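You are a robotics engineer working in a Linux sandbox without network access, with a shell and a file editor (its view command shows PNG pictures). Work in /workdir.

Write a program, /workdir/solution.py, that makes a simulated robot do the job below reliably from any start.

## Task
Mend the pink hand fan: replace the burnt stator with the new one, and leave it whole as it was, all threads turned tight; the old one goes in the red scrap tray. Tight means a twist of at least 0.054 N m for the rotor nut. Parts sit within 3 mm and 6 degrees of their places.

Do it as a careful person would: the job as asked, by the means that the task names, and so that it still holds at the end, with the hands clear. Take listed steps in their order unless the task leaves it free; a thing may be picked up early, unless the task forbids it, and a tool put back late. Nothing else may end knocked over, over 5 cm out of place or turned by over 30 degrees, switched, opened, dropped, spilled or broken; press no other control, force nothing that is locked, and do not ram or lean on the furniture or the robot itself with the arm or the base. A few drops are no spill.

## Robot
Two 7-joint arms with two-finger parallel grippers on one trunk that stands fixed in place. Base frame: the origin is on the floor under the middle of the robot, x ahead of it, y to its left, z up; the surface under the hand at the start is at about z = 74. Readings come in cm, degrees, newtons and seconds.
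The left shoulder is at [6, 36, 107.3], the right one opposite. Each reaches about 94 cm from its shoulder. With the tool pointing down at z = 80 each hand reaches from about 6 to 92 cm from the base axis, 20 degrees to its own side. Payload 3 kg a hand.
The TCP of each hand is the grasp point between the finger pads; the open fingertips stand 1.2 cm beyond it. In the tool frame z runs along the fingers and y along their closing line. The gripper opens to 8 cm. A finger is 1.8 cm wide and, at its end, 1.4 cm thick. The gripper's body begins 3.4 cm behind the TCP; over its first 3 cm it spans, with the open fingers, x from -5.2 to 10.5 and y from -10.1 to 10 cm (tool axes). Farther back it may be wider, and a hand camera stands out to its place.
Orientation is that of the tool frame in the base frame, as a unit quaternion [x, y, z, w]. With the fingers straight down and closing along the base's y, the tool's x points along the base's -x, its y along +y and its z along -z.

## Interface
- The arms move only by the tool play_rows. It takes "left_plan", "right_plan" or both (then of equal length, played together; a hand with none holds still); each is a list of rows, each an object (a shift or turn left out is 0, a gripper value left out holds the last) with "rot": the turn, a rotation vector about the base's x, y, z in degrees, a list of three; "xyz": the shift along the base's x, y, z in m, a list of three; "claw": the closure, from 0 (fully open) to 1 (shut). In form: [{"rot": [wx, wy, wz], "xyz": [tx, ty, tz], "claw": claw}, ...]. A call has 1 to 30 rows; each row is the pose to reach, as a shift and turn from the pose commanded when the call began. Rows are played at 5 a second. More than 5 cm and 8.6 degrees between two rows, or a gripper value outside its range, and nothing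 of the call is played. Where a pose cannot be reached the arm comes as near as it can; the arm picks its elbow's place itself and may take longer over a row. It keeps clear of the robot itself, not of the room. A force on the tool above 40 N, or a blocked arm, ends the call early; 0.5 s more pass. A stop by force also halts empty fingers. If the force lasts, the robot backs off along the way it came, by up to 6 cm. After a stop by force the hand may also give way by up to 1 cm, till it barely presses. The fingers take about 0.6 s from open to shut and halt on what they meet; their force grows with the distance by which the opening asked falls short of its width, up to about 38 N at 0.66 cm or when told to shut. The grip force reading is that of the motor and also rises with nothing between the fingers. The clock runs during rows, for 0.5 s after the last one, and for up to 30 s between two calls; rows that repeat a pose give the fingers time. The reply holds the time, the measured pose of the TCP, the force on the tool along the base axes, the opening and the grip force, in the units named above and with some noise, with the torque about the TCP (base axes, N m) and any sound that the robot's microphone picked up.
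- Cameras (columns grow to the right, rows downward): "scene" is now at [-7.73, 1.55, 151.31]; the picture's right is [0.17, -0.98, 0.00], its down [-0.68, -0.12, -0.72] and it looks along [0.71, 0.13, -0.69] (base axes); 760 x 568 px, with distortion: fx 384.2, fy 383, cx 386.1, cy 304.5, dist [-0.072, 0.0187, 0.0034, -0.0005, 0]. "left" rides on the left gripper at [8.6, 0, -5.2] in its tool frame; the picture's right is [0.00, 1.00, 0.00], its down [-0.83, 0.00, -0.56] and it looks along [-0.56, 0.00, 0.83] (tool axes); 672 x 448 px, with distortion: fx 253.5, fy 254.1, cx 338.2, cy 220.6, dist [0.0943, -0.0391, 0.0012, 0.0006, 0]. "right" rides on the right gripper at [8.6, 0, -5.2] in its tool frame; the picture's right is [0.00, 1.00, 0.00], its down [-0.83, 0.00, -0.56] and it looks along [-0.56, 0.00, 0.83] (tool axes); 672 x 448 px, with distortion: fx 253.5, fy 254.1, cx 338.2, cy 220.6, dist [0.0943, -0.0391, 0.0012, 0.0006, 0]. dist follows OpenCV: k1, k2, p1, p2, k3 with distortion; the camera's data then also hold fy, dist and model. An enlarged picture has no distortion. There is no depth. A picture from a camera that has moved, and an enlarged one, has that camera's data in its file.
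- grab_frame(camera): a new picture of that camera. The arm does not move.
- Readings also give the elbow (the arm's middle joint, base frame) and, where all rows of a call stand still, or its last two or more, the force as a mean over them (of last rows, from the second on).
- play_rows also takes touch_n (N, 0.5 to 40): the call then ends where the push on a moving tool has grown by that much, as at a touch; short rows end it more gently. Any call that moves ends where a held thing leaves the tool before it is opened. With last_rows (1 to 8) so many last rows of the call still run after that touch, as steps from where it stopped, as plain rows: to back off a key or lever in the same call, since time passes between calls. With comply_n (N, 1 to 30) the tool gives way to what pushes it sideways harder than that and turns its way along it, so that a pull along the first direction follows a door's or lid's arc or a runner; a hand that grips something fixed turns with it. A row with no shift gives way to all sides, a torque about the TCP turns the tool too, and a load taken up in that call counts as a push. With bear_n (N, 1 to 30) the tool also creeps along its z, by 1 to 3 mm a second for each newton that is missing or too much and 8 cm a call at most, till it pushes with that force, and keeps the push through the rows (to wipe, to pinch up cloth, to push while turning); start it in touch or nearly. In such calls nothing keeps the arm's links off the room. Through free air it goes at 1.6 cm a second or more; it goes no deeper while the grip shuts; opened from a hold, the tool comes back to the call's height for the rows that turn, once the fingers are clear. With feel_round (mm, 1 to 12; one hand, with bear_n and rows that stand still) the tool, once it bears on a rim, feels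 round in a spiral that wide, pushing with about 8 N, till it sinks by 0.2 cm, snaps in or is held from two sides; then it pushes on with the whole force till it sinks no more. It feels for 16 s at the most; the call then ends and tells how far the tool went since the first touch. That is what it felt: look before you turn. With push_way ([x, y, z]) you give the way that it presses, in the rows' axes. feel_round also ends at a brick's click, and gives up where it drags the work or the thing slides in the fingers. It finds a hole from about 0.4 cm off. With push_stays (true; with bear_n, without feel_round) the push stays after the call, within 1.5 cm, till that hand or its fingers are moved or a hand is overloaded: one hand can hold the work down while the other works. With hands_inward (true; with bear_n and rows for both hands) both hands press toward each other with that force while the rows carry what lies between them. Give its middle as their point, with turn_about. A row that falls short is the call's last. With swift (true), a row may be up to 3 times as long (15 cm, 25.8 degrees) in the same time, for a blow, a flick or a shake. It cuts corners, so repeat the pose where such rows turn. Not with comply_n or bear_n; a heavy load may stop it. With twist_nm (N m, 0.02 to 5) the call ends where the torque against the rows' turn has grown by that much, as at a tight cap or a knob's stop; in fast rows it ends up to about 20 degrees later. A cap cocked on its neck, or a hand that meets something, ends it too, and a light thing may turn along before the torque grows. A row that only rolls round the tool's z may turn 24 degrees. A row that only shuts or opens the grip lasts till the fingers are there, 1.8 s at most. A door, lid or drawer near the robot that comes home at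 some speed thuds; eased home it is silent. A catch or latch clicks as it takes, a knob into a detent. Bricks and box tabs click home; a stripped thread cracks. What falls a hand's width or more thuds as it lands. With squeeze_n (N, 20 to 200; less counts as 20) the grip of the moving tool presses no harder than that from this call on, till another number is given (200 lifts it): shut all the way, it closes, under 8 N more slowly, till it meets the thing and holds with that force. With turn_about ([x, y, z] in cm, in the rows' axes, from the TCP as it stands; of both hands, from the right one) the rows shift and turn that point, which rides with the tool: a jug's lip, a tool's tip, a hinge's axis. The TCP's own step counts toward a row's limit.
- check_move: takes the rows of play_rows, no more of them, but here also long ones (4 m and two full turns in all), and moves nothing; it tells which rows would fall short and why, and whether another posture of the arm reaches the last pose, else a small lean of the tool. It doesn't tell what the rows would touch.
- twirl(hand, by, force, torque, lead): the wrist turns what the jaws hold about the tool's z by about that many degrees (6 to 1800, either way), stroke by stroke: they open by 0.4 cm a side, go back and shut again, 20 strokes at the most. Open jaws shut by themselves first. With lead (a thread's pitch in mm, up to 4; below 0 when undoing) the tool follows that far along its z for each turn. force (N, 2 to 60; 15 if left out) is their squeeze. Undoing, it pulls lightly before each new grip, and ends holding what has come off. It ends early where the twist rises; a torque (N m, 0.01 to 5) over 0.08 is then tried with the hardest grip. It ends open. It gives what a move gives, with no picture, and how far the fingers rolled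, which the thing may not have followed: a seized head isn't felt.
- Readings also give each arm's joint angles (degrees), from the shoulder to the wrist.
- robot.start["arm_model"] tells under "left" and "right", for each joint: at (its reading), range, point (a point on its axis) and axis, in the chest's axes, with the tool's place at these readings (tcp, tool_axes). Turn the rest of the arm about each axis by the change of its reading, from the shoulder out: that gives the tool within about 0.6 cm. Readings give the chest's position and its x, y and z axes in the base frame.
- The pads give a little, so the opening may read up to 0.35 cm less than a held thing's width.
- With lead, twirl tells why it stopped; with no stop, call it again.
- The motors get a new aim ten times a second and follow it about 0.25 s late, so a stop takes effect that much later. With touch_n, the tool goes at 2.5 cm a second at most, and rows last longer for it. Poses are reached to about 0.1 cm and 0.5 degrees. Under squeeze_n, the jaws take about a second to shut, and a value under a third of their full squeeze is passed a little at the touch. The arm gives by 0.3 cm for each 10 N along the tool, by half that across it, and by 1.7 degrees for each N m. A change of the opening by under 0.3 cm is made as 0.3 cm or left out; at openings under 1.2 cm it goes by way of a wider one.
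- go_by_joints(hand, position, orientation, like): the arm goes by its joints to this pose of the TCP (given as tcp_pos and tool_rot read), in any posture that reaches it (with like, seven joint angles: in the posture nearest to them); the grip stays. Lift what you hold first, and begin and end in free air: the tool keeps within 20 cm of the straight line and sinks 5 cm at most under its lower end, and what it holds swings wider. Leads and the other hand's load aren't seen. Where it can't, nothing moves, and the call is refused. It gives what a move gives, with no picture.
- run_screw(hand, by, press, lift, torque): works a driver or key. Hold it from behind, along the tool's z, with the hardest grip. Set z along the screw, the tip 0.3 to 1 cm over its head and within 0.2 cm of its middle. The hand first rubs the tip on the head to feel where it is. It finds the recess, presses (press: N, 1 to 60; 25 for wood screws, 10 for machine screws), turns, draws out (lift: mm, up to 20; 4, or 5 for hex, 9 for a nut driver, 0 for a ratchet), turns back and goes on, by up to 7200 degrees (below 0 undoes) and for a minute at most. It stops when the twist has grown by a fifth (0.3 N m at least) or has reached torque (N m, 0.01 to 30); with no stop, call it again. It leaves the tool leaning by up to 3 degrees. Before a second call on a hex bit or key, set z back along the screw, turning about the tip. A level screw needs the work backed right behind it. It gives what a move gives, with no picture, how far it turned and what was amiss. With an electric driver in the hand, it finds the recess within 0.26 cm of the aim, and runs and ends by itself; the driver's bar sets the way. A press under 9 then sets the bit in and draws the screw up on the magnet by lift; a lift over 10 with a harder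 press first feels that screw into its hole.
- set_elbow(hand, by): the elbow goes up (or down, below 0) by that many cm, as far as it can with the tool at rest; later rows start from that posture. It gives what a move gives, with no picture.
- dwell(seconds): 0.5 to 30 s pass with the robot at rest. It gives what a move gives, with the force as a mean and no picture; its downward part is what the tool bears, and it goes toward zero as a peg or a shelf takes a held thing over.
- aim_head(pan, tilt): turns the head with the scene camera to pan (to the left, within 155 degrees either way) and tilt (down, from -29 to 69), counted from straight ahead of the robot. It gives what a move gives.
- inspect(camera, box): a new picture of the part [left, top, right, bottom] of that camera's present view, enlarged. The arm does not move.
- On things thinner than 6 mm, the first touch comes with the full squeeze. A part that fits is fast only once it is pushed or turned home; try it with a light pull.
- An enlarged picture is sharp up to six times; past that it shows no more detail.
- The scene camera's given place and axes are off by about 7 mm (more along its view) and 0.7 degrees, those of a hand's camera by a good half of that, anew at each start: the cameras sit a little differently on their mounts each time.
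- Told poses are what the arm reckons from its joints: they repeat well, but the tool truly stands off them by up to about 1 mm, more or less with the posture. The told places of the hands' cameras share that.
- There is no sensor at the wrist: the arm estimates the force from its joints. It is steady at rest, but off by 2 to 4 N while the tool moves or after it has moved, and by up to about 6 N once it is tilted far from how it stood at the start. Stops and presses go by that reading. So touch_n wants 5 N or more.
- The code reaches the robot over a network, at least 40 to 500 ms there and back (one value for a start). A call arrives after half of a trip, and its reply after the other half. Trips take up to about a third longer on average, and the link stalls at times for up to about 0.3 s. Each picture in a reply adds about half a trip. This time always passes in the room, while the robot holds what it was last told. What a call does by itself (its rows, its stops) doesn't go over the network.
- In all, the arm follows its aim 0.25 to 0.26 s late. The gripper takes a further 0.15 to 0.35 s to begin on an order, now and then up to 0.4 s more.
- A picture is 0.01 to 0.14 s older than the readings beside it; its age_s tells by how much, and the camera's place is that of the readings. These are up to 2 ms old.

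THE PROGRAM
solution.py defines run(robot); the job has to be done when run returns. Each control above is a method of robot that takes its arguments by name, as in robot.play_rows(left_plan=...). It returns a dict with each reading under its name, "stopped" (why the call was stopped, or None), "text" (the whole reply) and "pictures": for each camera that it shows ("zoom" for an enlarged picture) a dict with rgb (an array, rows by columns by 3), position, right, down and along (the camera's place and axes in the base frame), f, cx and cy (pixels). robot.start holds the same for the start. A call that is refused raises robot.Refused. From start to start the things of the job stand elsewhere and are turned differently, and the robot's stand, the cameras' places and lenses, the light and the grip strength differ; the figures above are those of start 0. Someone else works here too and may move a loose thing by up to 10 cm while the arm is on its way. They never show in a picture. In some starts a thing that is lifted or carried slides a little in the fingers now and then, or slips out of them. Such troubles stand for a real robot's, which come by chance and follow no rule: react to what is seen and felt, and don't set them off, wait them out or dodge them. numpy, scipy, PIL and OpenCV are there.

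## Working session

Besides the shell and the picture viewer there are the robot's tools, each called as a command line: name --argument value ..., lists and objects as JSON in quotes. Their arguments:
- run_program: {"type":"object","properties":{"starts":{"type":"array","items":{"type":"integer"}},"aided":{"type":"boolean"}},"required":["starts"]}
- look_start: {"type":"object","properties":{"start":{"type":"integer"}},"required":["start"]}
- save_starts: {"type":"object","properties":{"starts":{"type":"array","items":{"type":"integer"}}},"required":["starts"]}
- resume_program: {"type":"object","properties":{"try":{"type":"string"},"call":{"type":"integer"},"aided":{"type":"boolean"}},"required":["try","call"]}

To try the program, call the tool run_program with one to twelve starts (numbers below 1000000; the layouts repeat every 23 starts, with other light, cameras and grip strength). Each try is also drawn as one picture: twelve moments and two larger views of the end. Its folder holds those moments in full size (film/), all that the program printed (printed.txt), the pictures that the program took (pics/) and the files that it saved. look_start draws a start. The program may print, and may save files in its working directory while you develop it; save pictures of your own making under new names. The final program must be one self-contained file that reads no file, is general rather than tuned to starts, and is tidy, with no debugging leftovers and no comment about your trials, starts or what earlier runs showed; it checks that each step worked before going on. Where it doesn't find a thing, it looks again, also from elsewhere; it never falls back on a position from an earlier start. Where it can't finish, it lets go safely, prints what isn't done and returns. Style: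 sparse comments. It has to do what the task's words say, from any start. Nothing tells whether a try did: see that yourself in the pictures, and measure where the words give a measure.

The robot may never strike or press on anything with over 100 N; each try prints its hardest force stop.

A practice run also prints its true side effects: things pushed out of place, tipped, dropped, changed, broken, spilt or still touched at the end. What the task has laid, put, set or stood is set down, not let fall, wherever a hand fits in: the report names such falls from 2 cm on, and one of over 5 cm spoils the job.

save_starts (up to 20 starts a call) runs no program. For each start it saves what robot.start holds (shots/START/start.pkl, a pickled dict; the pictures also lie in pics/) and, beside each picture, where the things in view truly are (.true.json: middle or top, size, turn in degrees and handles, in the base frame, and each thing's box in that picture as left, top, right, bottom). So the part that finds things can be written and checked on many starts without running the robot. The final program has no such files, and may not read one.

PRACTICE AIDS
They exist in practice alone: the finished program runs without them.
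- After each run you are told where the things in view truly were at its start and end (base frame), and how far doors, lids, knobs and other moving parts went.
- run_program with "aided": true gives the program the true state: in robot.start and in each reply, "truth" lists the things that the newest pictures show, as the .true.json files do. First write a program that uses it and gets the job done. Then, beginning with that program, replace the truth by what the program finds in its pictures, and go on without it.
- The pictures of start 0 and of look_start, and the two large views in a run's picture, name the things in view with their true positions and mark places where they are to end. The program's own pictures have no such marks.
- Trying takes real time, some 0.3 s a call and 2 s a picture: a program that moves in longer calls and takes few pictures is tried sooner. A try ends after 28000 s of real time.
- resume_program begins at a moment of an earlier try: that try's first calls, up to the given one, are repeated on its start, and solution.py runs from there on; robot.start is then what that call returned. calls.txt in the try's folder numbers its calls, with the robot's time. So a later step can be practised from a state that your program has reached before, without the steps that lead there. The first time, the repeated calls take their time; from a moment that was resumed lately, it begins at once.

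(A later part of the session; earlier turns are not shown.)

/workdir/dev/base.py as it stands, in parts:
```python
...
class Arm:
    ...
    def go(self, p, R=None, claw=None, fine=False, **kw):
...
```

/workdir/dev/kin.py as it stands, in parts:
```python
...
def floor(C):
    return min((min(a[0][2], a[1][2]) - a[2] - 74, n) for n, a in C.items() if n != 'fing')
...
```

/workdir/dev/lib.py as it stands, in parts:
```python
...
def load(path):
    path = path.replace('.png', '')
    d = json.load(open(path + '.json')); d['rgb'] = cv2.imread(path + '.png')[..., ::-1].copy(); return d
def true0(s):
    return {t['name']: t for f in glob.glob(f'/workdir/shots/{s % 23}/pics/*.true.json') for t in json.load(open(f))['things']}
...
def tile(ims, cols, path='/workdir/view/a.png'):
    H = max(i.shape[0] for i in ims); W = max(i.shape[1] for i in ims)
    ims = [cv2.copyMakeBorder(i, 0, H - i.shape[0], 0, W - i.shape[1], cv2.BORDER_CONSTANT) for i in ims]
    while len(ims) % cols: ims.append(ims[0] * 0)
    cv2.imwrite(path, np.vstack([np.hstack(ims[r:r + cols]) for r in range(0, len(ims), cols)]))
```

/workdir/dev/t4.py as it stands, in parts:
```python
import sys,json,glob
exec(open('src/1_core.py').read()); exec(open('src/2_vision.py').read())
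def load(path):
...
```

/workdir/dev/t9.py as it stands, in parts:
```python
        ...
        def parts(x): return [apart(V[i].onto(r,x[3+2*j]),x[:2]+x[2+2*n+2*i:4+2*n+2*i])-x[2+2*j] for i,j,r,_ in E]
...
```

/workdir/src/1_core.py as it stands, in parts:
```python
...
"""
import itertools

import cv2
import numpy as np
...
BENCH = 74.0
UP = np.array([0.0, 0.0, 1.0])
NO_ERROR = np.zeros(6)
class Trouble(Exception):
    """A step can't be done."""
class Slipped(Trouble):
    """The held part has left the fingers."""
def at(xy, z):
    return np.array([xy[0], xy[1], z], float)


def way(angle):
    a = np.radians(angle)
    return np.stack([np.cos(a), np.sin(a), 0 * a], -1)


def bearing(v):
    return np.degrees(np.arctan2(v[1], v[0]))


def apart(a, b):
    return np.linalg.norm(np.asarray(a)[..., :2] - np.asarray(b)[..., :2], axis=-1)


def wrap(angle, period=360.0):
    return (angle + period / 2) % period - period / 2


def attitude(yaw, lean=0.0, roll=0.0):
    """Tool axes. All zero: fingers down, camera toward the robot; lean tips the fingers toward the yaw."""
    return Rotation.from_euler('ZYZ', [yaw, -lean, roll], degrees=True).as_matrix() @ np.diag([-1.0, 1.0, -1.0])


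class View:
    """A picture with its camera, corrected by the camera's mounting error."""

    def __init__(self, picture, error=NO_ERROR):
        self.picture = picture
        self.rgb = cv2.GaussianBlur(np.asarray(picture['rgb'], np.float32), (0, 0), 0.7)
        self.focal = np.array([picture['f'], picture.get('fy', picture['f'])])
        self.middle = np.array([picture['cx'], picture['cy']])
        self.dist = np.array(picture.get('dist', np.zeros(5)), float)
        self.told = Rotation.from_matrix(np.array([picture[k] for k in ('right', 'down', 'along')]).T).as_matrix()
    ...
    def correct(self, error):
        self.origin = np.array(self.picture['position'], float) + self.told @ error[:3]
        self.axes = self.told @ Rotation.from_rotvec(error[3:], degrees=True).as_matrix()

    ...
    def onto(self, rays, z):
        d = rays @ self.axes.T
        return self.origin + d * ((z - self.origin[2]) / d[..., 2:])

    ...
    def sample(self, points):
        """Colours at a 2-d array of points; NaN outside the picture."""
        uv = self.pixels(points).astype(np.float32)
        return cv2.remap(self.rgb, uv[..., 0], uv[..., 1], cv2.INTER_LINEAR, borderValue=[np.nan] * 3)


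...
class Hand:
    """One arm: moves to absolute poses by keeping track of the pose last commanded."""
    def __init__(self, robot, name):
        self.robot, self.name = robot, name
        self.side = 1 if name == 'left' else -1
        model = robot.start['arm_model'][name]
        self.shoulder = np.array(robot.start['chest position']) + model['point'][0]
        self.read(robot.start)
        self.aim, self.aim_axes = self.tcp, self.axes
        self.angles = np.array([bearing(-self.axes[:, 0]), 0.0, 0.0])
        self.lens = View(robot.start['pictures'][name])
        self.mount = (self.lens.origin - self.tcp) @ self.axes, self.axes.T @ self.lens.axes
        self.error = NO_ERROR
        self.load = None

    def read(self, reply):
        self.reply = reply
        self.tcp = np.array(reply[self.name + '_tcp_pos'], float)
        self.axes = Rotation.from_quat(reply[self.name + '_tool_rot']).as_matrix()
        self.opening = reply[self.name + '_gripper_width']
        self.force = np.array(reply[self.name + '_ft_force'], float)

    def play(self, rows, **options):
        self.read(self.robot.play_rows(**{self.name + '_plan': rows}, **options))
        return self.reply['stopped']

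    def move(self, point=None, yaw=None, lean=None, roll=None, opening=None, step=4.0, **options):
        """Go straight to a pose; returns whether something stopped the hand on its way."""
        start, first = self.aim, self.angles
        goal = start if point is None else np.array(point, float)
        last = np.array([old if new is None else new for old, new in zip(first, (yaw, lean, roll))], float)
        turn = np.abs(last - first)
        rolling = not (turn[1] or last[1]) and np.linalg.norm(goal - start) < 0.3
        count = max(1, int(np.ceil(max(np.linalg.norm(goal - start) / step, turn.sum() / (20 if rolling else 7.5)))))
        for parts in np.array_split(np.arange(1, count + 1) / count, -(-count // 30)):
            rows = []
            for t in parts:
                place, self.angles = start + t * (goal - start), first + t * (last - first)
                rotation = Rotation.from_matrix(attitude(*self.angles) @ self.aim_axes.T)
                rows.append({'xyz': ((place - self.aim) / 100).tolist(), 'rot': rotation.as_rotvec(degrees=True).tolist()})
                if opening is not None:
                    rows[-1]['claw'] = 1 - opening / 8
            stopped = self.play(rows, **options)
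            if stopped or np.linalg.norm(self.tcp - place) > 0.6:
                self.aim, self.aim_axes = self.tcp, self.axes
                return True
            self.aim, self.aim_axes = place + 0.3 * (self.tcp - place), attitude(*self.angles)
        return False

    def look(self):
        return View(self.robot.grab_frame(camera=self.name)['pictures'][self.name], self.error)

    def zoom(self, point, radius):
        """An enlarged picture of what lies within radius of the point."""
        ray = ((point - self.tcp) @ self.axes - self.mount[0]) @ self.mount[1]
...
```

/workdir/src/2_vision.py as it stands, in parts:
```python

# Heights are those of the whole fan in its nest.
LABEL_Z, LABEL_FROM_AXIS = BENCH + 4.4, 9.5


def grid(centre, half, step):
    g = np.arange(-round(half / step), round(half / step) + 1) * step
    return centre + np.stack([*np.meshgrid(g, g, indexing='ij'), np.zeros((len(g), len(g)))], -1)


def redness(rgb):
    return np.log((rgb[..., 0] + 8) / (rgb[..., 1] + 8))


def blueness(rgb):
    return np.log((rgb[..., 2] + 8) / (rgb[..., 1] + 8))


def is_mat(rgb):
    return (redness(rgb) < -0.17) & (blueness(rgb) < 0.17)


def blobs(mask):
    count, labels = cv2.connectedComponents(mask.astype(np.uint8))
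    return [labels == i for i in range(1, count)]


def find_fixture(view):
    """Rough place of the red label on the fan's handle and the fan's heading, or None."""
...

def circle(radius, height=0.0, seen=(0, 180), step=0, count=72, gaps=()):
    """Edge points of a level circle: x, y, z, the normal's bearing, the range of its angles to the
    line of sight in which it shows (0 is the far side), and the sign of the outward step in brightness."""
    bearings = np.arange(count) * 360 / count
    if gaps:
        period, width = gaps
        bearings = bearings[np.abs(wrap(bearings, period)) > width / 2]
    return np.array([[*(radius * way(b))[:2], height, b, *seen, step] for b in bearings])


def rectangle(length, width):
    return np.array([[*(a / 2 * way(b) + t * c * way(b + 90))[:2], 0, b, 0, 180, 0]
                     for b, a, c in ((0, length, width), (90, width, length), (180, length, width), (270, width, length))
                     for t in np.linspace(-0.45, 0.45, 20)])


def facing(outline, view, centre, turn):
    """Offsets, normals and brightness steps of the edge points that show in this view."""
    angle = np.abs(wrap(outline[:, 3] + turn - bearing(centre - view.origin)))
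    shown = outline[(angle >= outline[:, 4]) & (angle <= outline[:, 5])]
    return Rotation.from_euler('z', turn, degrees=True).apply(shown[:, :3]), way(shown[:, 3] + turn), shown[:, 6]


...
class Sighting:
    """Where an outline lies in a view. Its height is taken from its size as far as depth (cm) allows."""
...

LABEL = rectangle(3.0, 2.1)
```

View /workdir/view/a.png

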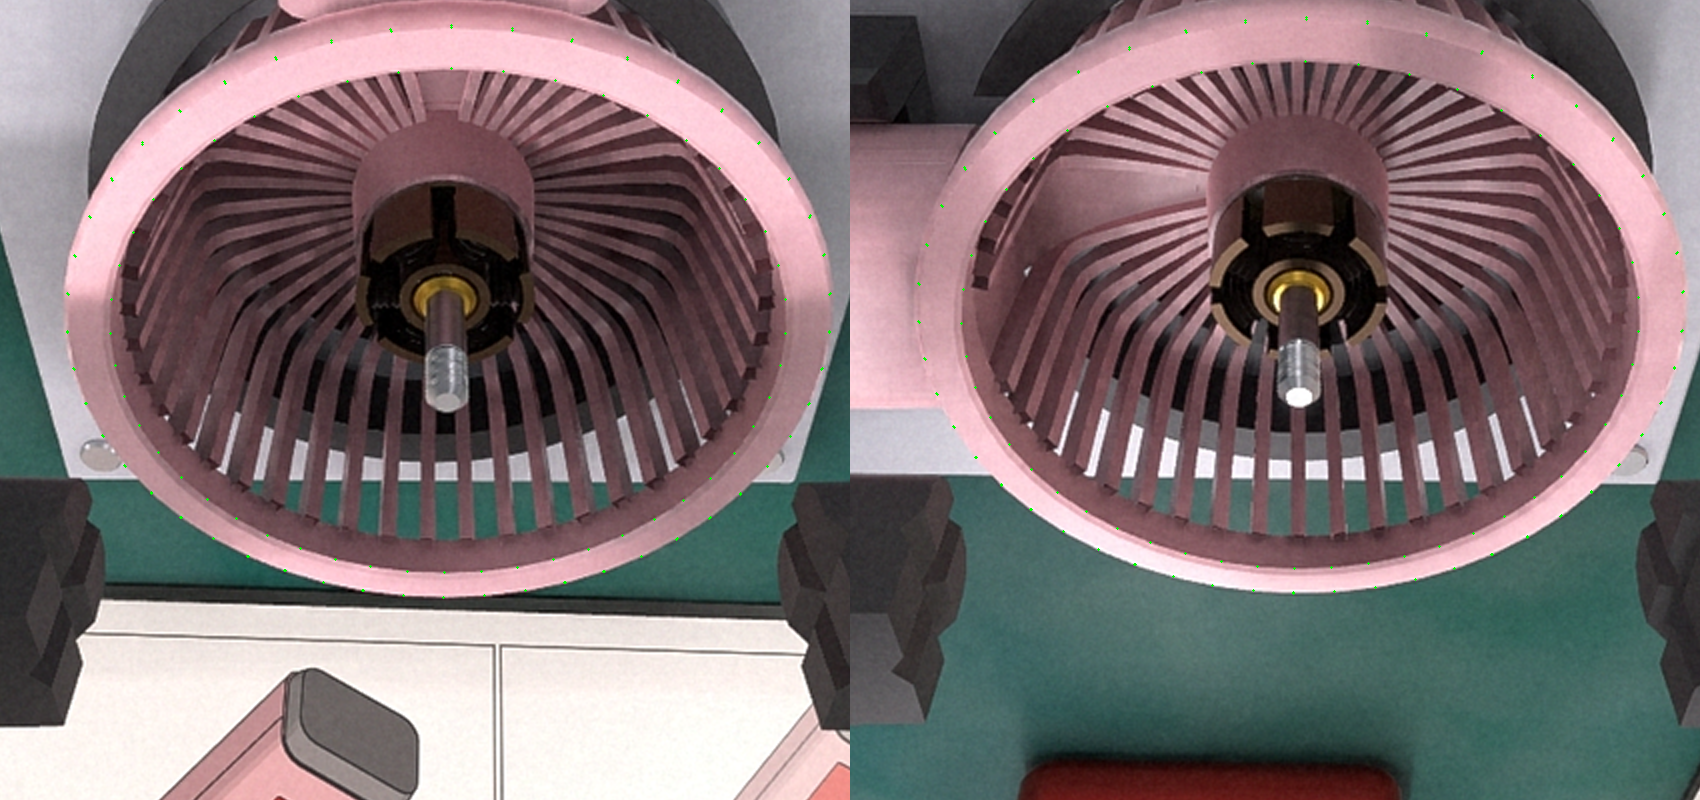

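```bash
cd /workdir; python3 - <<'E'
s=open('src/2_vision.py').read()
s=s.replace('''# Heights are those of the whole fan in its nest.
LABEL_Z, LABEL_FROM_AXIS = BENCH + 4.4, 9.5


''','')
s=s.replace('''def circle(radius, height=0.0, seen=(0, 180), step=0, count=72, gaps=()):
    """Edge points of a level circle: x, y, z, the normal's bearing, the range of its angles to the
    line of sight in which it shows (0 is the far side), and the sign of the outward step in brightness."""
    bearings = np.arange(count) * 360 / count
    if gaps:
        period, width = gaps
        bearings = bearings[np.abs(wrap(bearings, period)) > width / 2]
    return np.array([[*(radius * way(b))[:2], height, b, *seen, step] for b in bearings])


def rectangle(length, width):
    return np.array([[*(a / 2 * way(b) + t * c * way(b + 90))[:2], 0, b, 0, 180, 0]
                     for b, a, c in ((0, length, width), (90, width, length), (180, length, width), (270, width, length))
                     for t in np.linspace(-0.45, 0.45, 20)])


''','')
s=s.replace("    shown = outline[(angle >= outline[:, 4]) & (angle <= outline[:, 5])]","    shown = outline[angle <= outline[:, 4]]").replace("way(shown[:, 3] + turn), shown[:, 6]","way(shown[:, 3] + turn), shown[:, 5]")
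s=s[:s.index("LABEL = rectangle")]
s+='''def mounting_error(sightings):
    """The camera's error of place and turn that makes its sightings of the label agree, and their scatter."""
    rays = [s.view.rays(s.centre) for s in sightings]

    def misfit(x):
        out = [x[:3] / 0.6, x[3:6] / 0.4]
        for sighting, ray in zip(sightings, rays):
            sighting.view.correct(x[:6])
            off = sighting.view.rays(at(x[6:], LABEL_Z)) - ray
            out.append((off - 0.7 * ray * (ray @ off) / (ray @ ray)) / 0.015)
        return np.concatenate(out)

    fit = least_squares(misfit, np.r_[NO_ERROR, sightings[0].centre[:2]], loss='soft_l1', f_scale=2)
    return fit.x[:6], at(fit.x[6:], LABEL_Z), np.abs(fit.fun[6:]).max() * 0.015


def bright_bearing(view, centre, radii, order, arc=180):
    """Bearing of a bright place of a pattern that repeats order times round a ring, on the camera's side."""
    bearings = bearing(view.origin - centre) + np.arange(-arc, arc, 2.0)
    level = np.log(view.sample(centre + np.array(radii)[:, None, None] * way(bearings)).mean(2) + 20).mean(0)
    wave = np.nansum((level - np.nanmean(level)) * np.exp(1j * order * np.radians(bearings)))
    return np.degrees(np.angle(wave)) / order


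def bench_plan(view, centre, half, step, z=BENCH):
    """Points of a level grid and their colours; NaN where the picture ends or the fingers begin."""
    points = grid(at(centre, z), half, step)
    rgb, rays = view.sample(points), view.rays(points)
    rgb[rays[..., 1] > 0.24 * rays[..., 2]] = np.nan
    return points, rgb


def find_box(view, near, within, top, coloured, area):
    """Middle and long direction of a coloured box on the bench, or None."""
    masks = []
    for z in (top, BENCH + 0.2):
        points, rgb = bench_plan(view, near, within, 0.2, z)
        masks.append(cv2.morphologyEx(coloured(rgb).astype(np.uint8), cv2.MORPH_CLOSE, np.ones((3, 3))))
    for blob in sorted(blobs(masks[0] & masks[1]), key=np.sum, reverse=True)[:3]:
        middle, size, angle = cv2.minAreaRect(points[blob][:, :2].astype(np.float32))
        if 0.6 < size[0] * size[1] / area < 1.3 and blob.sum() * 0.2 ** 2 > 0.5 * area:
            return at(middle, BENCH), angle + (90 if size[1] > size[0] else 0)
    return None


def find_leaflet(view, axis, heading):
    """Middle, backward direction and half width of the foot of the stand behind the fan, or None."""
    ahead, across = np.meshgrid(np.arange(8, 26, 0.2), np.arange(-40, 40, 0.5))
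    points = at(axis, BENCH) + ahead[..., None] * way(heading) + across[..., None] * way(heading + 90)
    rgb = view.sample(points)
    board = cv2.erode((~is_mat(rgb) & np.isfinite(rgb[..., 0])).astype(np.uint8), np.ones((1, 17)), anchor=(0, 0))
    rays = view.rays(points)
    board[rays[..., 1] > 0.24 * rays[..., 2]] = 0
    feet = np.array([p[b.argmax()] for p, b in zip(points, board) if b.any() and not b[0]])
    best = []
    for a, b in zip(feet, feet[16:]):
        on_line = feet[np.abs(np.cross(feet - a, b - a)[:, 2]) < 0.4 * apart(a, b)]
        best = max(best, on_line, key=len)
    if len(best) < 24:
        return None
    along = np.linalg.svd(best - best.mean(0))[2][0]
    ends = (best - best.mean(0)) @ along
    back = heading + wrap(bearing(along) + 90 - heading, 180)
    return best.mean(0) + along * (ends.min() + ends.max()) / 2, back, np.ptp(ends) / 2


def lumps(view, centre, part):
    """Places where something of about the part's size lies on the mat, likeliest first."""
    step = part.radius / 8
    points, rgb = bench_plan(view, centre, 45, step, BENCH + part.height / 2)
    seen = np.isfinite(rgb[..., 0]).astype(np.float32)
    solid = (seen > 0) & ~is_mat(rgb) & (blueness(rgb) < 0.3)
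    distance = np.linalg.norm(grid(np.zeros(3), 2, 1 / 8), axis=2)
    inside, around = (
        cv2.filter2D(solid.astype(np.float32), -1, k / k.sum()) / np.maximum(cv2.filter2D(seen, -1, k / k.sum()), 0.7)
        for k in (1.0 * (distance < 0.9), 1.0 * ((distance > 1.4) & (distance < 2))))
    score = gaussian_filter(inside - around, 1)
    peaks = (score == maximum_filter(score, 17)) & (score > 0.25)
    return points[peaks][np.argsort(-score[peaks])]
'''
open('src/2_vision.py','w').write(s)

s=open('src/1_core.py').read()
s=s.replace("import itertools\n\n","from collections import namedtuple\n\n")
s=s.replace('''class View:
''','''def circle(radius, height=0.0, arc=180, step=0, count=72):
    """Edge points of a level circle: x, y, z, the bearing of the normal, how far round from the
    far side the edge shows, and the sign of the outward step in brightness (0 for either)."""
    return np.array([[*(radius * way(b))[:2], height, b, arc, step] for b in np.arange(count) * 360 / count])


def rectangle(length, width):
    sides = zip((0, 90, 180, 270), (length, width) * 2, (width, length) * 2)
    return np.array([[*(out / 2 * way(b) + t * long * way(b + 90))[:2], 0, b, 180, 0]
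                     for b, out, long in sides for t in np.linspace(-0.45, 0.45, 20)])


class Part:
    """A round part. Its outline and its place refer to the middle of its top face."""

    def __init__(self, name, outline, step, radius, height, seat, width, opening, above):
        self.name, self.outline, self.step = name, outline, step
        self.radius, self.height, self.seat = radius, height, BENCH + seat
        self.width, self.opening, self.above = width, opening, above


STATOR_TOP = np.r_[circle(0.44, step=1, count=36), circle(0.6, step=-1, count=36),
                   circle(1.03, step=1, count=48), circle(1.18, step=-1, count=48)]
GUARD = Part('guard', np.r_[circle(3.75, -1.18, step=1), circle(4.59, -1.25, arc=100), circle(1.43, count=36),
                            circle(1.55, -0.12, count=36)],
             step=0.04, radius=4.6, height=1.9, seat=6.55, width=3.0, opening=4.8, above=0.5)
NUT = Part('nut', np.r_[circle(0.726), circle(0.868, -0.14)],
           step=0.02, radius=1.0, height=1.0, seat=5.8, width=1.82, opening=2.8, above=0.45)
ROTOR = Part('rotor', np.r_[circle(0.284, -0.03, step=1, count=36), circle(1.42), circle(1.52, -0.1)],
             step=0.025, radius=3.6, height=1.95, seat=4.75, width=2.96, opening=4.0, above=0.52)
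BURNT, NEW = (Part(name, STATOR_TOP, step=0.025, radius=1.2, height=1.03, seat=3.71, width=2.3, opening=3.2, above=0.42)
              for name in ('burnt stator', 'new stator'))
LABEL, LABEL_Z, LABEL_TO_AXIS = rectangle(3.0, 2.1), BENCH + 4.4, 9.8
RIM, RIM_Z = np.r_[circle(4.03, step=1, count=120), circle(4.52, 0.06, arc=70)], BENCH + 4.95
SHAFT_TOP, PITCH, THREAD = BENCH + 5.7, 0.08, 6 * 360


class View:
''')
s=s.replace('''        self.error = NO_ERROR
        self.load = None
''','''        self.error = NO_ERROR
        self.load, self.held = None, np.zeros(3)
''')
s=s.replace('''    def look(self):''','''    def go(self, *pose, **options):
        if self.move(*pose, **options):
            raise Trouble(f'the {self.name} hand was held up: {self.reply["stopped"] or "out of reach"}')

    def lower(self, z, step=0.15, touch=5):
        """Sink till the hand touches something or the TCP is at z; returns whether it touched."""
        return self.move(at(self.aim, z), step=step, touch_n=touch)

    def open(self, opening):
        self.load, self.held = None, np.zeros(3)
        self.play([{'claw': 1 - opening / 8}])

    def grip(self, part, squeeze=20):
        self.play([{'claw': 1.0}], squeeze_n=squeeze)
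        if abs(self.opening - part.width) < 0.25:
            self.load, self.held = part, np.array([0, 0, part.above])
        return self.load is part

    def spare_reach(self, point, axes):
        """How much farther the wrist could get from the shoulder in that pose."""
        to_shoulder = self.shoulder - (point - 20.7 * axes[:, 2])
        along = to_shoulder @ axes[:, 2]
        return 71.9 - np.hypot(np.sqrt((to_shoulder ** 2).sum(-1) - along ** 2) - 8.8, along)

    def yaw_range(self, point):
        return sorted(bearing(point - self.shoulder) + self.side * np.array([80, -180]))

    def look(self):''')
s=s.replace('''        self.read(self.robot.play_rows(**{self.name + '_plan': rows}, **options))
        return self.reply['stopped']
''','''        self.read(self.robot.play_rows(**{self.name + '_plan': rows}, **options))
        stopped = self.reply['stopped']
        if stopped or 'bear_n' in options:
            self.aim, self.aim_axes = self.tcp, self.axes
        if self.load and (self.opening < self.load.width - 0.4 or 'left the' in (stopped or '')):
            part, self.load = self.load, None
            raise Slipped(f'the {part.name} slipped out of the fingers')
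        return stopped
''')
s=s.replace('''                place, self.angles = start + t * (goal - start), first + t * (last - first)
                rotation = Rotation.from_matrix(attitude(*self.angles) @ self.aim_axes.T)
''','''                place, angles = start + t * (goal - start), first + t * (last - first)
                rotation = Rotation.from_matrix(attitude(*angles) @ self.aim_axes.T)
''')
s=s.replace('''            stopped = self.play(rows, **options)
            if stopped or np.linalg.norm(self.tcp - place) > 0.6:
                self.aim, self.aim_axes = self.tcp, self.axes
                return True
            self.aim, self.aim_axes = place + 0.3 * (self.tcp - place), attitude(*self.angles)
        return False
''','''            try:
                stopped = self.play(rows, **options)
            finally:
                self.angles = min((first + t * (last - first) for t in np.r_[parts[::-1], parts[0] - 1 / count]),
                                  key=lambda a: round(np.linalg.norm(attitude(*a) - self.axes), 2))
            if stopped or np.linalg.norm(self.tcp - place) > 0.6:
                self.aim, self.aim_axes = self.tcp, self.axes
                return True
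            self.angles = angles
            self.aim, self.aim_axes = place + 0.3 * (self.tcp - place), attitude(*angles)
        return False
''')
open('src/1_core.py','w').write(s)
E
cat > src/3_room.py <<'E'


Block = namedtuple('Block', 'centre heading length width top radius slope', defaults=(0.0, 0.0))


def post(centre, radius, top):
    return Block(centre, 0, 0, 0, top, radius)


def clearance(points, blocks):
    """Distance of each point from the nearest block. A block's length and width are half sizes."""
    least = np.full(points.shape[:-1], 99.0)
    for b in blocks:
        offset = points - at(b.centre, BENCH)
        along = np.abs(offset @ way(b.heading) - b.slope * offset[..., 2]) - b.length
        across = np.abs(offset @ way(b.heading + 90)) - b.width
        level = np.hypot(np.maximum(along, 0), np.maximum(across, 0)) + np.minimum(np.maximum(along, across), 0) - b.radius
        over = points[..., 2] - b.top
        least = np.minimum(least, np.hypot(np.maximum(level, 0), np.maximum(over, 0)) + np.minimum(np.maximum(level, over), 0))
    return least


def box_points(*spans, pitch=1.5):
    lines = [np.linspace(a, b, int(np.ceil(abs(b - a) / pitch)) + 1) for a, b in spans]
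    points = np.stack(np.meshgrid(*lines), -1).reshape(-1, 3)
    return points[np.any([np.isin(points[:, i], span) for i, span in enumerate(spans)], axis=0)]


# The gripper's housing, its flange, the two things that stand out from it, and the wrist, in tool axes.
HOUSING = np.r_[box_points((-2.4, 2.4), (-10.2, 10.2), (-6, -3.5)),
                box_points((-3.2, 3.2), (-10.2, 10.2), (-11, -8), pitch=3.3),
                box_points((-5.3, -3), (-1.9, 1.9), (-8.4, -4.2)),
                box_points((7, 10.7), (-2, 2), (-8.4, -4.8)),
                box_points((-5, 5), (-5, 5), (-28, -11), pitch=5)]


def finger_points(opening):
    finger = np.r_[box_points((-0.9, 0.9), (0, 1.4), (-0.6, 1.2), pitch=0.9), box_points((-1.4, 1.4), (1, 2.9), (-3.4, -2.6))]
    finger = finger + [0, opening / 2, 0]
    return np.r_[finger, finger * [1, -1, 1]]


def hand_clearance(points, axes, opening, blocks):
    """How far the hand stays from the blocks with its TCP at each point, and its housing from the bench."""
    housing, fingers = (points[..., None, :] + shape @ axes.T for shape in (HOUSING, finger_points(opening)))
    return np.min([clearance(housing, blocks).min(-1), clearance(fingers, blocks).min(-1),
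                   housing[..., 2].min(-1) - BENCH], axis=0)


def grip_point(spots, part, yaw, lean, floor=BENCH):
    """The TCP for gripping the part where it stands, with the fingertips off the floor."""
    axes = attitude(yaw, lean)
    z = floor + max(part.height + part.above, 0.22 - 1.2 * axes[2, 2] + 0.9 * abs(axes[2, 0]))
    return (np.asarray(spots, float) - 0.7 * axes[:, 2]) * [1, 1, 0] + z * UP


def plan_grip(hand, part, spots, blocks, yaw_wish, floor=BENCH, leans=range(0, 40, 5)):
    """The best pose for holding the part at one of the spots (the first ones preferred): merit, spot, yaw, lean."""
    spots, best = np.array(spots), (-np.inf, None, 0, 0)
    low, high = hand.yaw_range(spots[0])
    yaws = [y for y in yaw_wish + np.arange(-360, 360, 10) if low - 5 <= y <= high + 5]
    for size in leans:
        for lean in {size, -size}:
            for yaw in yaws:
                axes, points = attitude(yaw, lean), grip_point(spots, part, yaw, lean, floor)
                cost = (size > 0) * 0.5 + size / 30 + abs(yaw - yaw_wish) / 600 + apart(spots, spots[0]) / 8
                within = (hand.spare_reach(points, axes) > 0.35) & (-cost > best[0])
                if not within.any():
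                    continue
                room = hand_clearance(points[within], axes, part.opening, blocks)
                merit = np.where(room > 0.1, 2 * np.minimum(room - 1.3, 0) - cost[within], -np.inf)
                if merit.max() > best[0]:
                    best = (merit.max(), spots[within][merit.argmax()], yaw, lean)
    return best
E
cat > src/4_job.py <<'E'


CARRY_Z = BENCH + 10


class Job:
    def __init__(self, robot):
        self.robot = robot
        self.hands = [Hand(robot, 'left'), Hand(robot, 'right')]
        self.worker, self.holder = self.hands
        self.axis = self.heading = self.tray = None
        self.fixed, self.overviews = [], []
        self.fitted = [BURNT, ROTOR, NUT, GUARD]
        self.lies = {}
        self.fit_yaw = {}

    # What stands where

    def blocks(self, without=None):
        if self.axis is None:
            return []
        back = -way(self.heading)
        blocks = self.fixed + [
            post(self.axis, 4.7, RIM_Z + (0.5 if GUARD in self.fitted else 0.15)), post(self.axis, 5.4, BENCH + 2.8),
            post(self.axis, 1.6 if GUARD in self.fitted else 1.0, max([SHAFT_TOP] + [p.seat for p in self.fitted])),
            Block(self.axis + 8.5 * back, self.heading, 4.6, 2.6, LABEL_Z + 0.1),
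            Block(self.axis + 4.2 * back, self.heading, 11.4, 7.1, BENCH + 0.85)]
        if self.tray:
            middle, long = self.tray
            for b, out, half in zip((0, 90, 180, 270), (6.2, 4.7) * 2, (5, 6.5) * 2):
                blocks.append(Block(middle + out * way(long + b), long + b, 0.35, half, BENCH + 3))
        return blocks + [post(spot, p.radius, BENCH + p.height) for p, spot in self.lies.items() if p is not without]

    def travel(self, hand, point, yaw, lean=0.0):
        """Rise, cross over clear of everything, and come down to the point."""
        top = max(CARRY_Z, point[2], min(hand.aim[2], CARRY_Z + 4))
        if hand.aim[2] < top - 0.5:
            hand.go(at(hand.aim, top), step=2)
        here, there = np.r_[hand.aim, hand.angles], np.r_[at(point, top), yaw, lean, 0]
        routes = [[there]]
        if self.axis is not None:
            inward = at(self.axis - 12 * way(self.heading), top + 2)
            routes += [[np.r_[there[:3], here[3:]], there], [np.r_[here[:3], there[3:]], there],
                       [np.r_[inward, here[3:]], np.r_[inward, there[3:]], there]]

        def room(route):
            poses = np.concatenate([np.linspace(a, b, 12) for a, b in zip([here] + route, route)])
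            return min(min(hand_clearance(p[:3], attitude(*p[3:]), hand.opening, self.blocks()), 1.5)
                       + 5 * min(hand.spare_reach(p[:3], attitude(*p[3:])) - 0.1, 0) for p in poses)

        for pose in max(routes, key=room):
            hand.go(pose[:3], *pose[3:])
        if point[2] < top - 0.05:
            hand.go(point, step=2)

    def rest(self, hand):
        self.travel(hand, np.array([42, 44 * hand.side, BENCH + 26]), 0)

    def find_fan(self):
        found = find_fixture(View(self.robot.start['pictures']['scene']))
        for hand in self.hands:
            self.rest(hand)
        for pan, tilt in ((0, 45), (20, 45), (-20, 45), (0, 58)):
            if found:
                break
            self.robot.aim_head(pan=pan, tilt=tilt)
            found = find_fixture(View(self.robot.grab_frame(camera='scene')['pictures']['scene']))
        if not found:
            raise Trouble('the fan is not to be seen')
        return found

    def calibrate(self, hand, label, heading):
        """Find the hand camera's mounting error from views of the label; returns the label's place and turn."""
        hand.open(8)
        for shift, height in ((0, 12), (-4, 15), (4, 15)):
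            self.travel(hand, label + shift * way(heading) + height * UP, heading)
            seen = Sighting(hand.zoom(label, 6), LABEL, label, 5, 1.6, heading + np.arange(-12, 13, 4), 0.07)
            if seen.share > 0.7:
                break
        else:
            raise Trouble('the label on the fan is not to be seen')
        label, heading = at(seen.view.onto(seen.view.rays(seen.centre), LABEL_Z + seen.centre[2] - LABEL_Z), LABEL_Z), seen.turn
        sightings = []
        for turn, height in ((0, 12), (0, 4), (-90, 4), (-180, 4), (-180, 12), (-135, 8), (-45, 8), (45, 6)):
            hand.go(label + height * UP, heading + turn * hand.side)
            seen = Sighting(View(hand.zoom(label, 3).picture), LABEL, label, 2.2, 1.6, [heading], 0.045)
            if seen.share > 0.7:
                sightings.append(seen)
            if len(sightings) >= 5:
                hand.error, label, scatter = mounting_error(sightings)
                if scatter < 0.06:
                    return label, np.median([s.turn for s in sightings])
        raise Trouble(f'the {hand.name} camera gives no steady view of the fan')

    def survey(self):
        label, heading = self.find_fan()
        self.worker, self.holder = sorted(self.hands, key=lambda h: apart(h.shoulder, label))
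        hand = self.worker
        label, self.heading = self.calibrate(hand, label, heading)
        self.axis = label + LABEL_TO_AXIS * way(self.heading)
        for back, turn in ((1, -180), (3, 0)):
            hand.go(at(self.axis - back * way(self.heading), BENCH + 22), self.heading + turn * hand.side)
            self.overviews.append(hand.look())
        leaflet = find_leaflet(self.overviews[1], self.axis, self.heading)
        if leaflet:
            foot, back, half = leaflet
            self.fixed.append(Block(foot + 9.7 * way(back), back, 10, half + 2, BENCH + 27, slope=0.35))
        for view in self.overviews:
            self.tray = find_tray(view, self.axis, 42) or self.tray
        peg = find_box(self.overviews[1], self.axis, 30, BENCH + 0.4, lambda rgb: blueness(rgb) > 0.3, 25)
        if peg:
            self.fixed += [Block(*peg, 2.6, 2.6, BENCH + 0.5), post(peg[0], 0.5, BENCH + 1.2)]
        self.seek(NEW, self.overviews)

    def sight(self, hand, part, near, within, depth=0.02, step=None):
        size = np.abs(part.outline[:, 0]).max()
        view = hand.zoom(near + part.outline[:, 2].min() * UP, size + within + 0.3)
        return Sighting(view, part.outline, near, within, depth, step=step or part.step)

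    def find_axis(self, depth=0.08):
        """Measure the basket's rim and return how far it is raised."""
        for rise in (0, 2, 2):
            if rise:
                self.worker.go(self.worker.aim + rise * UP)
            near = at(self.axis, RIM_Z)
            seen = Sighting(self.worker.zoom(near, 5.3), RIM, near, 0.7, depth, step=0.04)
            if seen.share > 0.3:
                self.axis = seen.centre
                return
        raise Trouble('the rim of the fan is not where it was')

    def fan_raised(self):
        near = at(self.axis, RIM_Z + 0.2)
        return Sighting(self.worker.zoom(near, 5.3), RIM, near, 0.5, 0.5, step=0.04).centre[2] > RIM_Z + 0.18

    def seek(self, part, views=()):
        """Look over the bench till the part is found lying on it."""
        hand, last = self.worker, self.lies.pop(part, self.axis)
        stands = [last] + sorted((np.array([x, y, 0.0]) for x in (50, 70) for y in (-24, 0, 24)), key=lambda s: apart(s, last))
        refuted = []

        def pictures():
            yield from views
            for stand in stands:
                while hand.spare_reach(at(stand, BENCH + 20), attitude(0)) < 1 or hand_clearance(at(stand, BENCH + 20), attitude(0), 8, self.fixed) < 6:
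                    stand = stand + (hand.shoulder - stand) / apart(hand.shoulder, stand)
                for turn in (0, -160):
                    self.travel(hand, at(stand, BENCH + 20), bearing(stand - hand.shoulder) + turn * hand.side)
                    yield hand.look()

        for view in pictures():
            for lump in [l for l in lumps(view, last, part) if clearance(l, self.blocks()) > 0][:3]:
                near = at(lump, BENCH + part.height)
                if any(apart(near, r) < 1.5 for r in refuted):
                    continue
                if self.inspect_lump(part, near):
                    return
                refuted.append(near)
        raise Trouble(f'the {part.name} is not to be found')

    def inspect_lump(self, part, near):
        hand = self.worker
        stand = at(near, BENCH + 16)
        for _ in range(40):
            yaw = bearing(near - hand.shoulder)
            if hand.spare_reach(stand, attitude(yaw)) > 1 and hand_clearance(stand, attitude(yaw), 8, self.blocks()) > 2:
                break
            stand = stand - way(yaw)
        self.travel(hand, stand, yaw)
        seen = self.sight(hand, part, near, 1.5, step=1.3 * part.step)
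        if seen.share > 0.4:
            self.lies[part] = seen.centre
        return part in self.lies

    # Handling loose parts

    def free_spots(self, part, hands):
        """Bare places on the mat within easy reach of the hands, nearest to the fan first."""
        spots = grid(at(self.axis, BENCH), 32, 2).reshape(-1, 3)
        good = clearance(spots, self.blocks(without=part)) > part.radius + 3.5
        if self.tray:
            good &= apart(spots, self.tray[0]) > 9
        for hand in hands:
            good &= hand.spare_reach(spots + 2 * UP, attitude(0)) > 2
        disc = np.concatenate([r * way(np.arange(0, 360, 30)) for r in (0.5, part.radius / 2 + 1, part.radius + 2)])
        good &= np.any([is_mat(view.sample(spots[:, None] + disc)).all(1) for view in self.overviews], axis=0)
        spots = spots[good]
        return spots[np.argsort(apart(spots, self.axis + 4 * self.worker.side * way(self.heading + 90)))][:60]

    def put_down(self, hand, point, yaw, lean, opening):
        self.travel(hand, point + 1.2 * UP, yaw, lean)
        if not hand.lower(point[2] - 0.8):
            raise Trouble(f'the {hand.load.name} met nothing to stand on')
        hand.open(opening)
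        hand.go(hand.aim + 4 * UP, step=2)

    def park(self, hand):
        part, (yaw_before, lean, _) = hand.load, hand.angles
        spots = self.free_spots(part, {hand, self.worker})
        if not len(spots):
            raise Trouble(f'there is no room for the {part.name}')
        _, spot, yaw, lean = plan_grip(hand, part, spots, self.blocks(without=part), yaw_before, leans=[lean], signed=True)
        if spot is None:
            raise Trouble(f'there is no room for the {part.name}')
        self.put_down(hand, grip_point(spot, part, yaw, lean), yaw, lean, part.opening)
        self.lies[part] = spot

    def fetch(self, part):
        """Leave the part upright in the working hand, by way of a nearer place if it lies awkwardly."""
        for _ in range(10):
            if part not in self.lies:
                self.seek(part)
            spot, blocks = self.lies[part], self.blocks(without=part)
            plans = {h: plan_grip(h, part, [spot], blocks, self.heading) for h in self.hands}
            hand = max(plans, key=lambda h: plans[h][0] - (1 if h is self.holder else 0))
            merit, _, yaw, lean = plans[hand]
            if merit == -np.inf:
                raise Trouble(f'the {part.name} lies out of reach')
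            if hand is self.holder:
                self.rest(self.worker)
                if hand.error is NO_ERROR:
                    self.calibrate(hand, at(self.axis - LABEL_TO_AXIS * way(self.heading), LABEL_Z), self.heading)
            if self.pick(hand, part, yaw, lean) and (lean or hand is self.holder):
                self.park(hand)
            if hand is self.holder:
                self.rest(hand)
            if self.worker.load:
                return
        raise Trouble(f'the {part.name} could not be picked up')

    def pick(self, hand, part, yaw, lean):
        spot = at(self.lies[part], BENCH + part.height)
        hand.open(part.opening + 2)
        self.travel(hand, grip_point(spot, part, yaw, lean) + 4.5 * UP, yaw, lean)
        seen = self.sight(hand, part, spot, 1.0)
        if seen.share < 0.35:
            if hand is self.holder:
                self.rest(hand)
            self.seek(part)
            return False
        self.lies[part] = seen.centre
        if apart(seen.centre, spot) > 0.6:
            return False
        point = grip_point(seen.centre, part, yaw, lean)
        hand.go(point + 2.5 * UP, opening=part.opening)
        hand.move(point, step=0.4, touch_n=6)
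        if hand.tcp[2] > point[2] + 0.3 or not hand.grip(part):
            hand.open(part.opening)
            return False
        del self.lies[part]
        hand.go(hand.aim + 1.5 * UP, step=1)
        return True

    # The fan

    def take_hold(self):
        """The other hand presses the handle into the nest, clear of the button."""
        hand, ahead = self.holder, way(self.heading)
        point = at(self.axis - 9 * ahead, LABEL_Z + 1.3)
        self.travel(self.worker, at(self.axis, BENCH + 14), self.heading - 180 * self.worker.side)
        hand.go(point - 5 * ahead + 22 * hand.side * way(self.heading + 90) + 14 * UP, self.heading, 70, -180 * hand.side, opening=0)
        hand.go(point - 5 * ahead + 5 * UP)
        hand.go(point + 1.2 * UP, step=2)
        if not hand.lower(point[2] - 0.7):
            raise Trouble('the handle is not where it was')
        hand.play([{}] * 10, bear_n=25, push_way=[0, 0, -1], push_stays=True)

    def let_go(self):
        hand, ahead = self.holder, way(self.heading)
        hand.aim = hand.tcp
        hand.go(hand.aim + 2 * UP, step=0.7)
        hand.go(hand.aim - 5 * ahead + 3 * UP)
        hand.go(hand.aim + 22 * hand.side * way(self.heading + 90) + 9 * UP)
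        self.rest(hand)

    def grip_fitted(self, part, yaw, top=None, squeeze=20):
        hand, z = self.worker, (top or part.seat) + part.above
        hand.go(at(self.axis, max(z + 2, SHAFT_TOP + 2.2)), yaw, opening=part.opening, step=2)
        hand.move(at(self.axis, z), step=0.4, touch_n=6)
        if hand.tcp[2] > z + 0.3 or not hand.grip(part, squeeze):
            hand.open(part.opening)
            raise Trouble(f'the {part.name} could not be gripped')

    def check_seated(self, part, slack=0.15):
        hand = self.worker
        hand.go(at(self.axis, part.seat + 4.5), opening=6.5, step=2)
        seen = self.sight(hand, part, at(self.axis, part.seat), 0.6, depth=0.6)
        return seen.share > 0.35 and abs(seen.centre[2] - part.seat) < slack

    def pull_guard(self):
        hand = self.worker
        self.take_hold()
        seen = self.sight(hand, GUARD, at(self.axis, GUARD.seat), 0.8)
        if seen.share < 0.4:
            raise Trouble('the guard is not to be seen')
        self.axis = seen.centre
        self.grip_fitted(GUARD, hand.angles[0], squeeze=35)
        hand.go(hand.aim + 1.2 * UP, step=0.15)
        hand.go(hand.aim + 3 * UP, step=1)
        self.fitted.remove(GUARD)
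        self.let_go()
        hand.go(yaw=self.heading)
        self.park(hand)

    def stroke(self, start, end, turned, squeeze=20):
        """Regrip the nut, which stands turned degrees off its seat, and turn it from yaw start to yaw end."""
        hand = self.worker
        heights = [NUT.seat + NUT.above + PITCH * max(t, 0) / 360 for t in (turned, turned + end - start)]
        if abs(hand.angles[0] - start) > 1 or not hand.load:
            hand.open(NUT.opening)
            hand.go(at(self.axis, heights[0]), start)
            if not hand.grip(NUT, squeeze):
                raise Trouble('the nut could not be gripped')
        hand.go(at(self.axis, heights[1]), end)
        return turned + end - start

    def nut_holds(self):
        """Lift the gripped nut a little and see whether the fan comes along."""
        hand = self.worker
        hand.go(hand.aim + 0.4 * UP, step=0.2)
        holds = self.fan_raised()
        if holds:
            hand.go(hand.aim - 0.4 * UP, step=0.2)
        return holds

    def undo_nut(self):
        hand = self.worker
        low, high = hand.yaw_range(self.axis)
        hand.open(6.5)
        self.travel(hand, at(self.axis, CARRY_Z), low)
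        self.find_axis()
        self.grip_fitted(NUT, low)
        turned = 0
        while turned < THREAD + 60 or self.nut_holds():
            if turned > 2 * THREAD:
                raise Trouble('the nut does not come off')
            turned = self.stroke(low, high, min(turned, THREAD) if turned < THREAD else turned)
        self.fitted.remove(NUT)
        hand.go(hand.aim + 2 * UP, step=1)
        hand.go(yaw=self.heading)
        self.park(hand)

    def lift_off(self, part):
        hand = self.worker
        hand.open(6.5)
        self.travel(hand, at(self.axis, CARRY_Z), self.heading)
        self.find_axis()
        self.grip_fitted(part, self.heading)
        self.fitted.remove(part)
        hand.go(at(hand.aim, SHAFT_TOP + part.height + part.above + 0.8), step=0.4)

    def scrap(self):
        hand = self.worker
        for _ in range(3):
            middle, long = self.tray
            spots = np.array([middle + a * way(long) + b * way(long + 90) for a in np.arange(-4, 4.1) for b in np.arange(-2.5, 2.6, 0.5)])
            spots = spots[np.argsort(apart(spots, middle))]
            _, spot, yaw, lean = plan_grip(hand, BURNT, spots, self.blocks(), self.heading, BENCH + 0.4)
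            if spot is None:
                raise Trouble('the tray is out of reach')
            point = grip_point(spot, BURNT, yaw, lean, BENCH + 0.4)
            self.travel(hand, at(point, BENCH + 16), yaw, lean)
            self.tray = find_tray(hand.look(), middle, 24) or self.tray
            if apart(self.tray[0], middle) < 0.7:
                break
        self.put_down(hand, point + 0.3 * UP, yaw, lean, BURNT.opening)

    def in_hand(self):
        """Measure where the held part sits between the fingers."""
        hand, part = self.worker, self.worker.load
        seen = self.sight(hand, part, hand.tcp + hand.axes @ hand.held, 0.5, depth=0.3)
        if seen.share > 0.25:
            hand.held = (seen.centre - hand.tcp) @ hand.axes
        return seen

    def slide_on(self, part, first_touch, end):
        """Centre the held part over the shaft and lower it till its top is at the height end."""
        hand = self.worker
        for miss in [np.zeros(3)] + [0.08 * way(b) for b in (0, 180, 90, 270)]:
            offset = attitude(*hand.angles) @ hand.held - miss
            hand.go(at(self.axis, first_touch + 1.0) - offset, step=2)
            for height in (0.75, 0.5, 0.25):
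                hand.go(at(self.axis, first_touch + height) - offset)
            hand.move(at(self.axis, end - 0.5) - offset, step=0.12, touch_n=5)
            if hand.tcp[2] + offset[2] < end + 0.2:
                return
            hand.go(at(self.axis, BENCH + 14))
            self.find_axis()
            self.in_hand()
        raise Trouble(f'the {part.name} does not go on')

    def bring(self, part, yaw):
        hand = self.worker
        self.fetch(part)
        self.travel(hand, at(self.axis, BENCH + 14), yaw)
        self.find_axis()
        return self.in_hand()

    def fit(self, part, first_touch):
        hand = self.worker
        seen = self.bring(part, self.heading)
        if part is NEW:
            pole = bright_bearing(seen.view, seen.centre, [1.08, 1.13], 6)
            hand.go(yaw=hand.angles[0] + wrap(self.heading + 30 - pole, 60))
        self.slide_on(part, first_touch, part.seat)
        hand.open(part.opening)
        self.fitted.append(part)
        if not self.check_seated(part):
            raise Trouble(f'the {part.name} does not sit right')

    def screw_nut(self):
        hand = self.worker
        low, high = hand.yaw_range(self.axis)
        self.bring(NUT, high)
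        start = NUT.seat + PITCH * THREAD / 360
        self.slide_on(NUT, start + 0.15, start)
        turned = self.stroke(high, low, THREAD)
        if not self.nut_holds():
            raise Trouble('the nut does not take the thread')
        self.fitted.append(NUT)
        while turned > 170:
            turned = self.stroke(high, max(low, high - turned + 150), turned)
        hand.open(NUT.opening)

    def tighten_nut(self):
        """Turn on with the handle held till the pads slide over the nut's lobes and it stays behind."""
        hand = self.worker
        self.take_hold()
        self.find_axis()
        middle = self.heading - 185 * hand.side
        hand.go(at(self.axis, NUT.seat + 2.5), middle + 30, opening=NUT.opening)
        hand.go(at(self.axis, NUT.seat + NUT.above), step=0.5)
        before, still = None, 0
        for _ in range(16):
            self.stroke(middle + 30, middle - 30, 0, squeeze=25)
            hand.open(NUT.opening + 1)
            foot = at(self.axis, ROTOR.seat + 0.05)
            lobes = bright_bearing(hand.zoom(foot, 2), foot, [0.88, 0.92, 0.96, 1.0], 9, arc=60)
            still = still + 1 if before is not None and abs(wrap(lobes - before, 40)) < 6 else 0
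            before = lobes
            if still == 2:
                break
        seated = self.check_seated(NUT)
        self.let_go()
        if still < 2 or not seated:
            raise Trouble('the nut does not come tight')

    def snap_guard(self):
        hand = self.worker
        self.bring(GUARD, self.heading - 180 * hand.side)
        hand.grip(GUARD, 35)
        offset = attitude(*hand.angles) @ hand.held
        hand.go(at(self.axis, GUARD.seat + 1.6) - offset, step=2)
        hand.move(at(self.axis, GUARD.seat - 0.5) - offset, step=0.12, touch_n=5)
        hand.play([{}] * 12, bear_n=22)
        hand.open(GUARD.opening)
        self.fitted.append(GUARD)
        if not self.check_seated(GUARD, 0.1):
            raise Trouble('the guard does not snap home')

    def mend(self):
        self.survey()
        self.pull_guard()
        self.undo_nut()
        self.lift_off(ROTOR)
        self.park(self.worker)
        self.lift_off(BURNT)
        self.scrap()
        self.fit(NEW, SHAFT_TOP + NEW.height)
        self.fit(ROTOR, SHAFT_TOP + 0.8)
        self.screw_nut()
        self.tighten_nut()
        self.snap_guard()
        self.rest(self.worker)


def find_tray(view, near, within):
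    return find_box(view, near, within, BENCH + 3, lambda rgb: redness(rgb) > 0.55, 125)


def run(robot):
    Job(robot).mend()
E
python3 - <<'E'
s=open('/workdir/src/3_room.py').read()
s=s.replace("floor=BENCH, leans=range(0, 40, 5)):","floor=BENCH, leans=LEANS):")
s=s.replace('''    for size in leans:
        for lean in {size, -size}:
            for yaw in yaws:
                axes, points = attitude(yaw, lean), grip_point(spots, part, yaw, lean, floor)
                cost = (size > 0) * 0.5 + size / 30 + abs(yaw - yaw_wish) / 600 + apart(spots, spots[0]) / 8
                within = (hand.spare_reach(points, axes) > 0.35) & (-cost > best[0])
                if not within.any():
                    continue
                room = hand_clearance(points[within], axes, part.opening, blocks)
                merit = np.where(room > 0.1, 2 * np.minimum(room - 1.3, 0) - cost[within], -np.inf)
                if merit.max() > best[0]:
                    best = (merit.max(), spots[within][merit.argmax()], yaw, lean)
''','''    for lean in leans:
        for yaw in sorted(yaws, key=lambda y: abs(y - yaw_wish)):
            axes, points = attitude(yaw, lean), grip_point(spots, part, yaw, lean, floor)
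            cost = 0.5 * bool(lean) + abs(lean) / 30 + abs(yaw - yaw_wish) / 600 + np.arange(len(spots)) / 80
            within = (hand.spare_reach(points, axes) > 0.35) & (-cost > best[0])
            if not within.any():
                continue
            room = hand_clearance(points[within], axes, part.opening, blocks)
            merit = np.where(room > 0.1, 2 * np.minimum(room - 1.3, 0) - cost[within], -np.inf)
            if merit.max() > best[0]:
                best = (merit.max(), spots[within][merit.argmax()], yaw, lean)
''')
s=s.replace("def post(","LEANS = sorted(range(-40, 41, 4), key=abs)\n\n\ndef post(",1).replace("defaults=(0.0, 0.0))\n\n\nLEANS","defaults=(0.0, 0.0))\nLEANS")
open('/workdir/src/3_room.py','w').write(s)
s=open('/workdir/src/4_job.py').read()
s=s.replace(", leans=[lean], signed=True)",", leans=[lean])")
s=s.replace("label, heading = at(seen.view.onto(seen.view.rays(seen.centre), LABEL_Z + seen.centre[2] - LABEL_Z), LABEL_Z), seen.turn","label, heading = at(seen.centre, LABEL_Z), seen.turn")
open('/workdir/src/4_job.py','w').write(s)
E
cat > dev/t10.py <<'E'
exec(open('dev/lib.py').read())
ims=[]
for s in (0,3,13,17,19):
    T=true0(s); G=np.array(T['front guard']['centre']); err=np.load(f'dev/err{s}.npy')
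    fs=[f for f in sorted(glob.glob(f'runs/023_start{s}/pics/*_[lr]*t.png')) if '000_' not in f][:2]
    V=[View(load(f),err) for f in fs]
    print(s,'leaf',find_leaflet(V[1],G,0),'tray',[(lambda r:r and ((r[0]-G)[:2],round(r[1])))(find_tray(v,G,42)) for v in V], 'peg',(lambda r:r and ((r[0]-G)[:2],round(r[1])))(find_box(V[1],G,30,BENCH+0.4,lambda rgb: blueness(rgb)>0.3,25)))
    print('   S',T['new stator']['centre'][:2],[lumps(v,G,NEW)[:4,:2].round(1).tolist() for v in V])
    if s in (0,13,19):
        for v in V:
            p,rgb=bench_plan(v,G,40,0.18); im=np.nan_to_num(rgb).astype(np.uint8); im[is_mat(rgb)]//=3; ims.append(im[::-1,::-1,::-1].copy())
tile(ims,3)
E
python3 dev/t10.py
```

```text
0 leaf (array([85.149,  7.261, 74.   ]), np.float64(-2.591705108986659), np.float64(21.273482305159177)) tray [(array([ -2. , -24.8]), 90), (array([ -2.1, -25. ]), 90)] peg (array([-5.9, 16.9]), 90)
   S [55.9, 39.3] [[[55.6, 39.7], [85.2, -10.0], [80.0, 22.2], [59.4, 10.2]], [[55.8, 39.7], [86.6, 27.2], [86.9, -14.4], [59.2, 9.9]]]
3 leaf None tray [(array([ -2.1, -24.8]), 90), (array([ -2.2, -25.1]), 90)] peg (array([-6. , 16.9]), 90)
   S [81.6, 7.2] [[[81.6, 7.4], [86.4, -19.4], [85.0, 2.4], [64.3, -9.8]], [[81.8, 7.2], [60.8, -16.2], [63.1, -13.6], [82.8, -37.9]]]
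13 leaf None tray [(array([ -1.9, -24.9]), 90), (array([ -2. , -25.1]), 90)] peg (array([-6. , 16.9]), 90)
   S [73.1, 13.3] [[[73.4, 13.3], [72.0, 0.7], [70.3, 22.3], [49.6, 10.0]], [[73.8, 13.0], [70.3, 9.7], [68.0, -17.9], [46.2, 3.4]]]
17 leaf None tray [(array([ -1.9, -24.8]), 90), (array([ -2. , -24.9]), 90)] peg (array([-5.9, 17. ]), 180)
   S [68.4, 23.0] [[[68.4, 23.3], [80.0, 25.7], [81.6, -19.3], [78.8, -18.8]], [[68.6, 23.3], [58.8, -26.4], [59.3, -10.1], [86.6, -16.3]]]
19 leaf None tray [(array([ -1.8, -24.8]), 90), (array([ -1.9, -25.1]), 90)] peg (array([-6.2, 16.9]), 90)
   S [60.3, 21.0] [[[60.2, 21.3], [85.2, -6.6], [79.8, -19.2], [80.3, -10.2]], [[60.2, 21.2], [85.0, -6.3], [85.8, -0.9], [80.0, 12.0]]]
```

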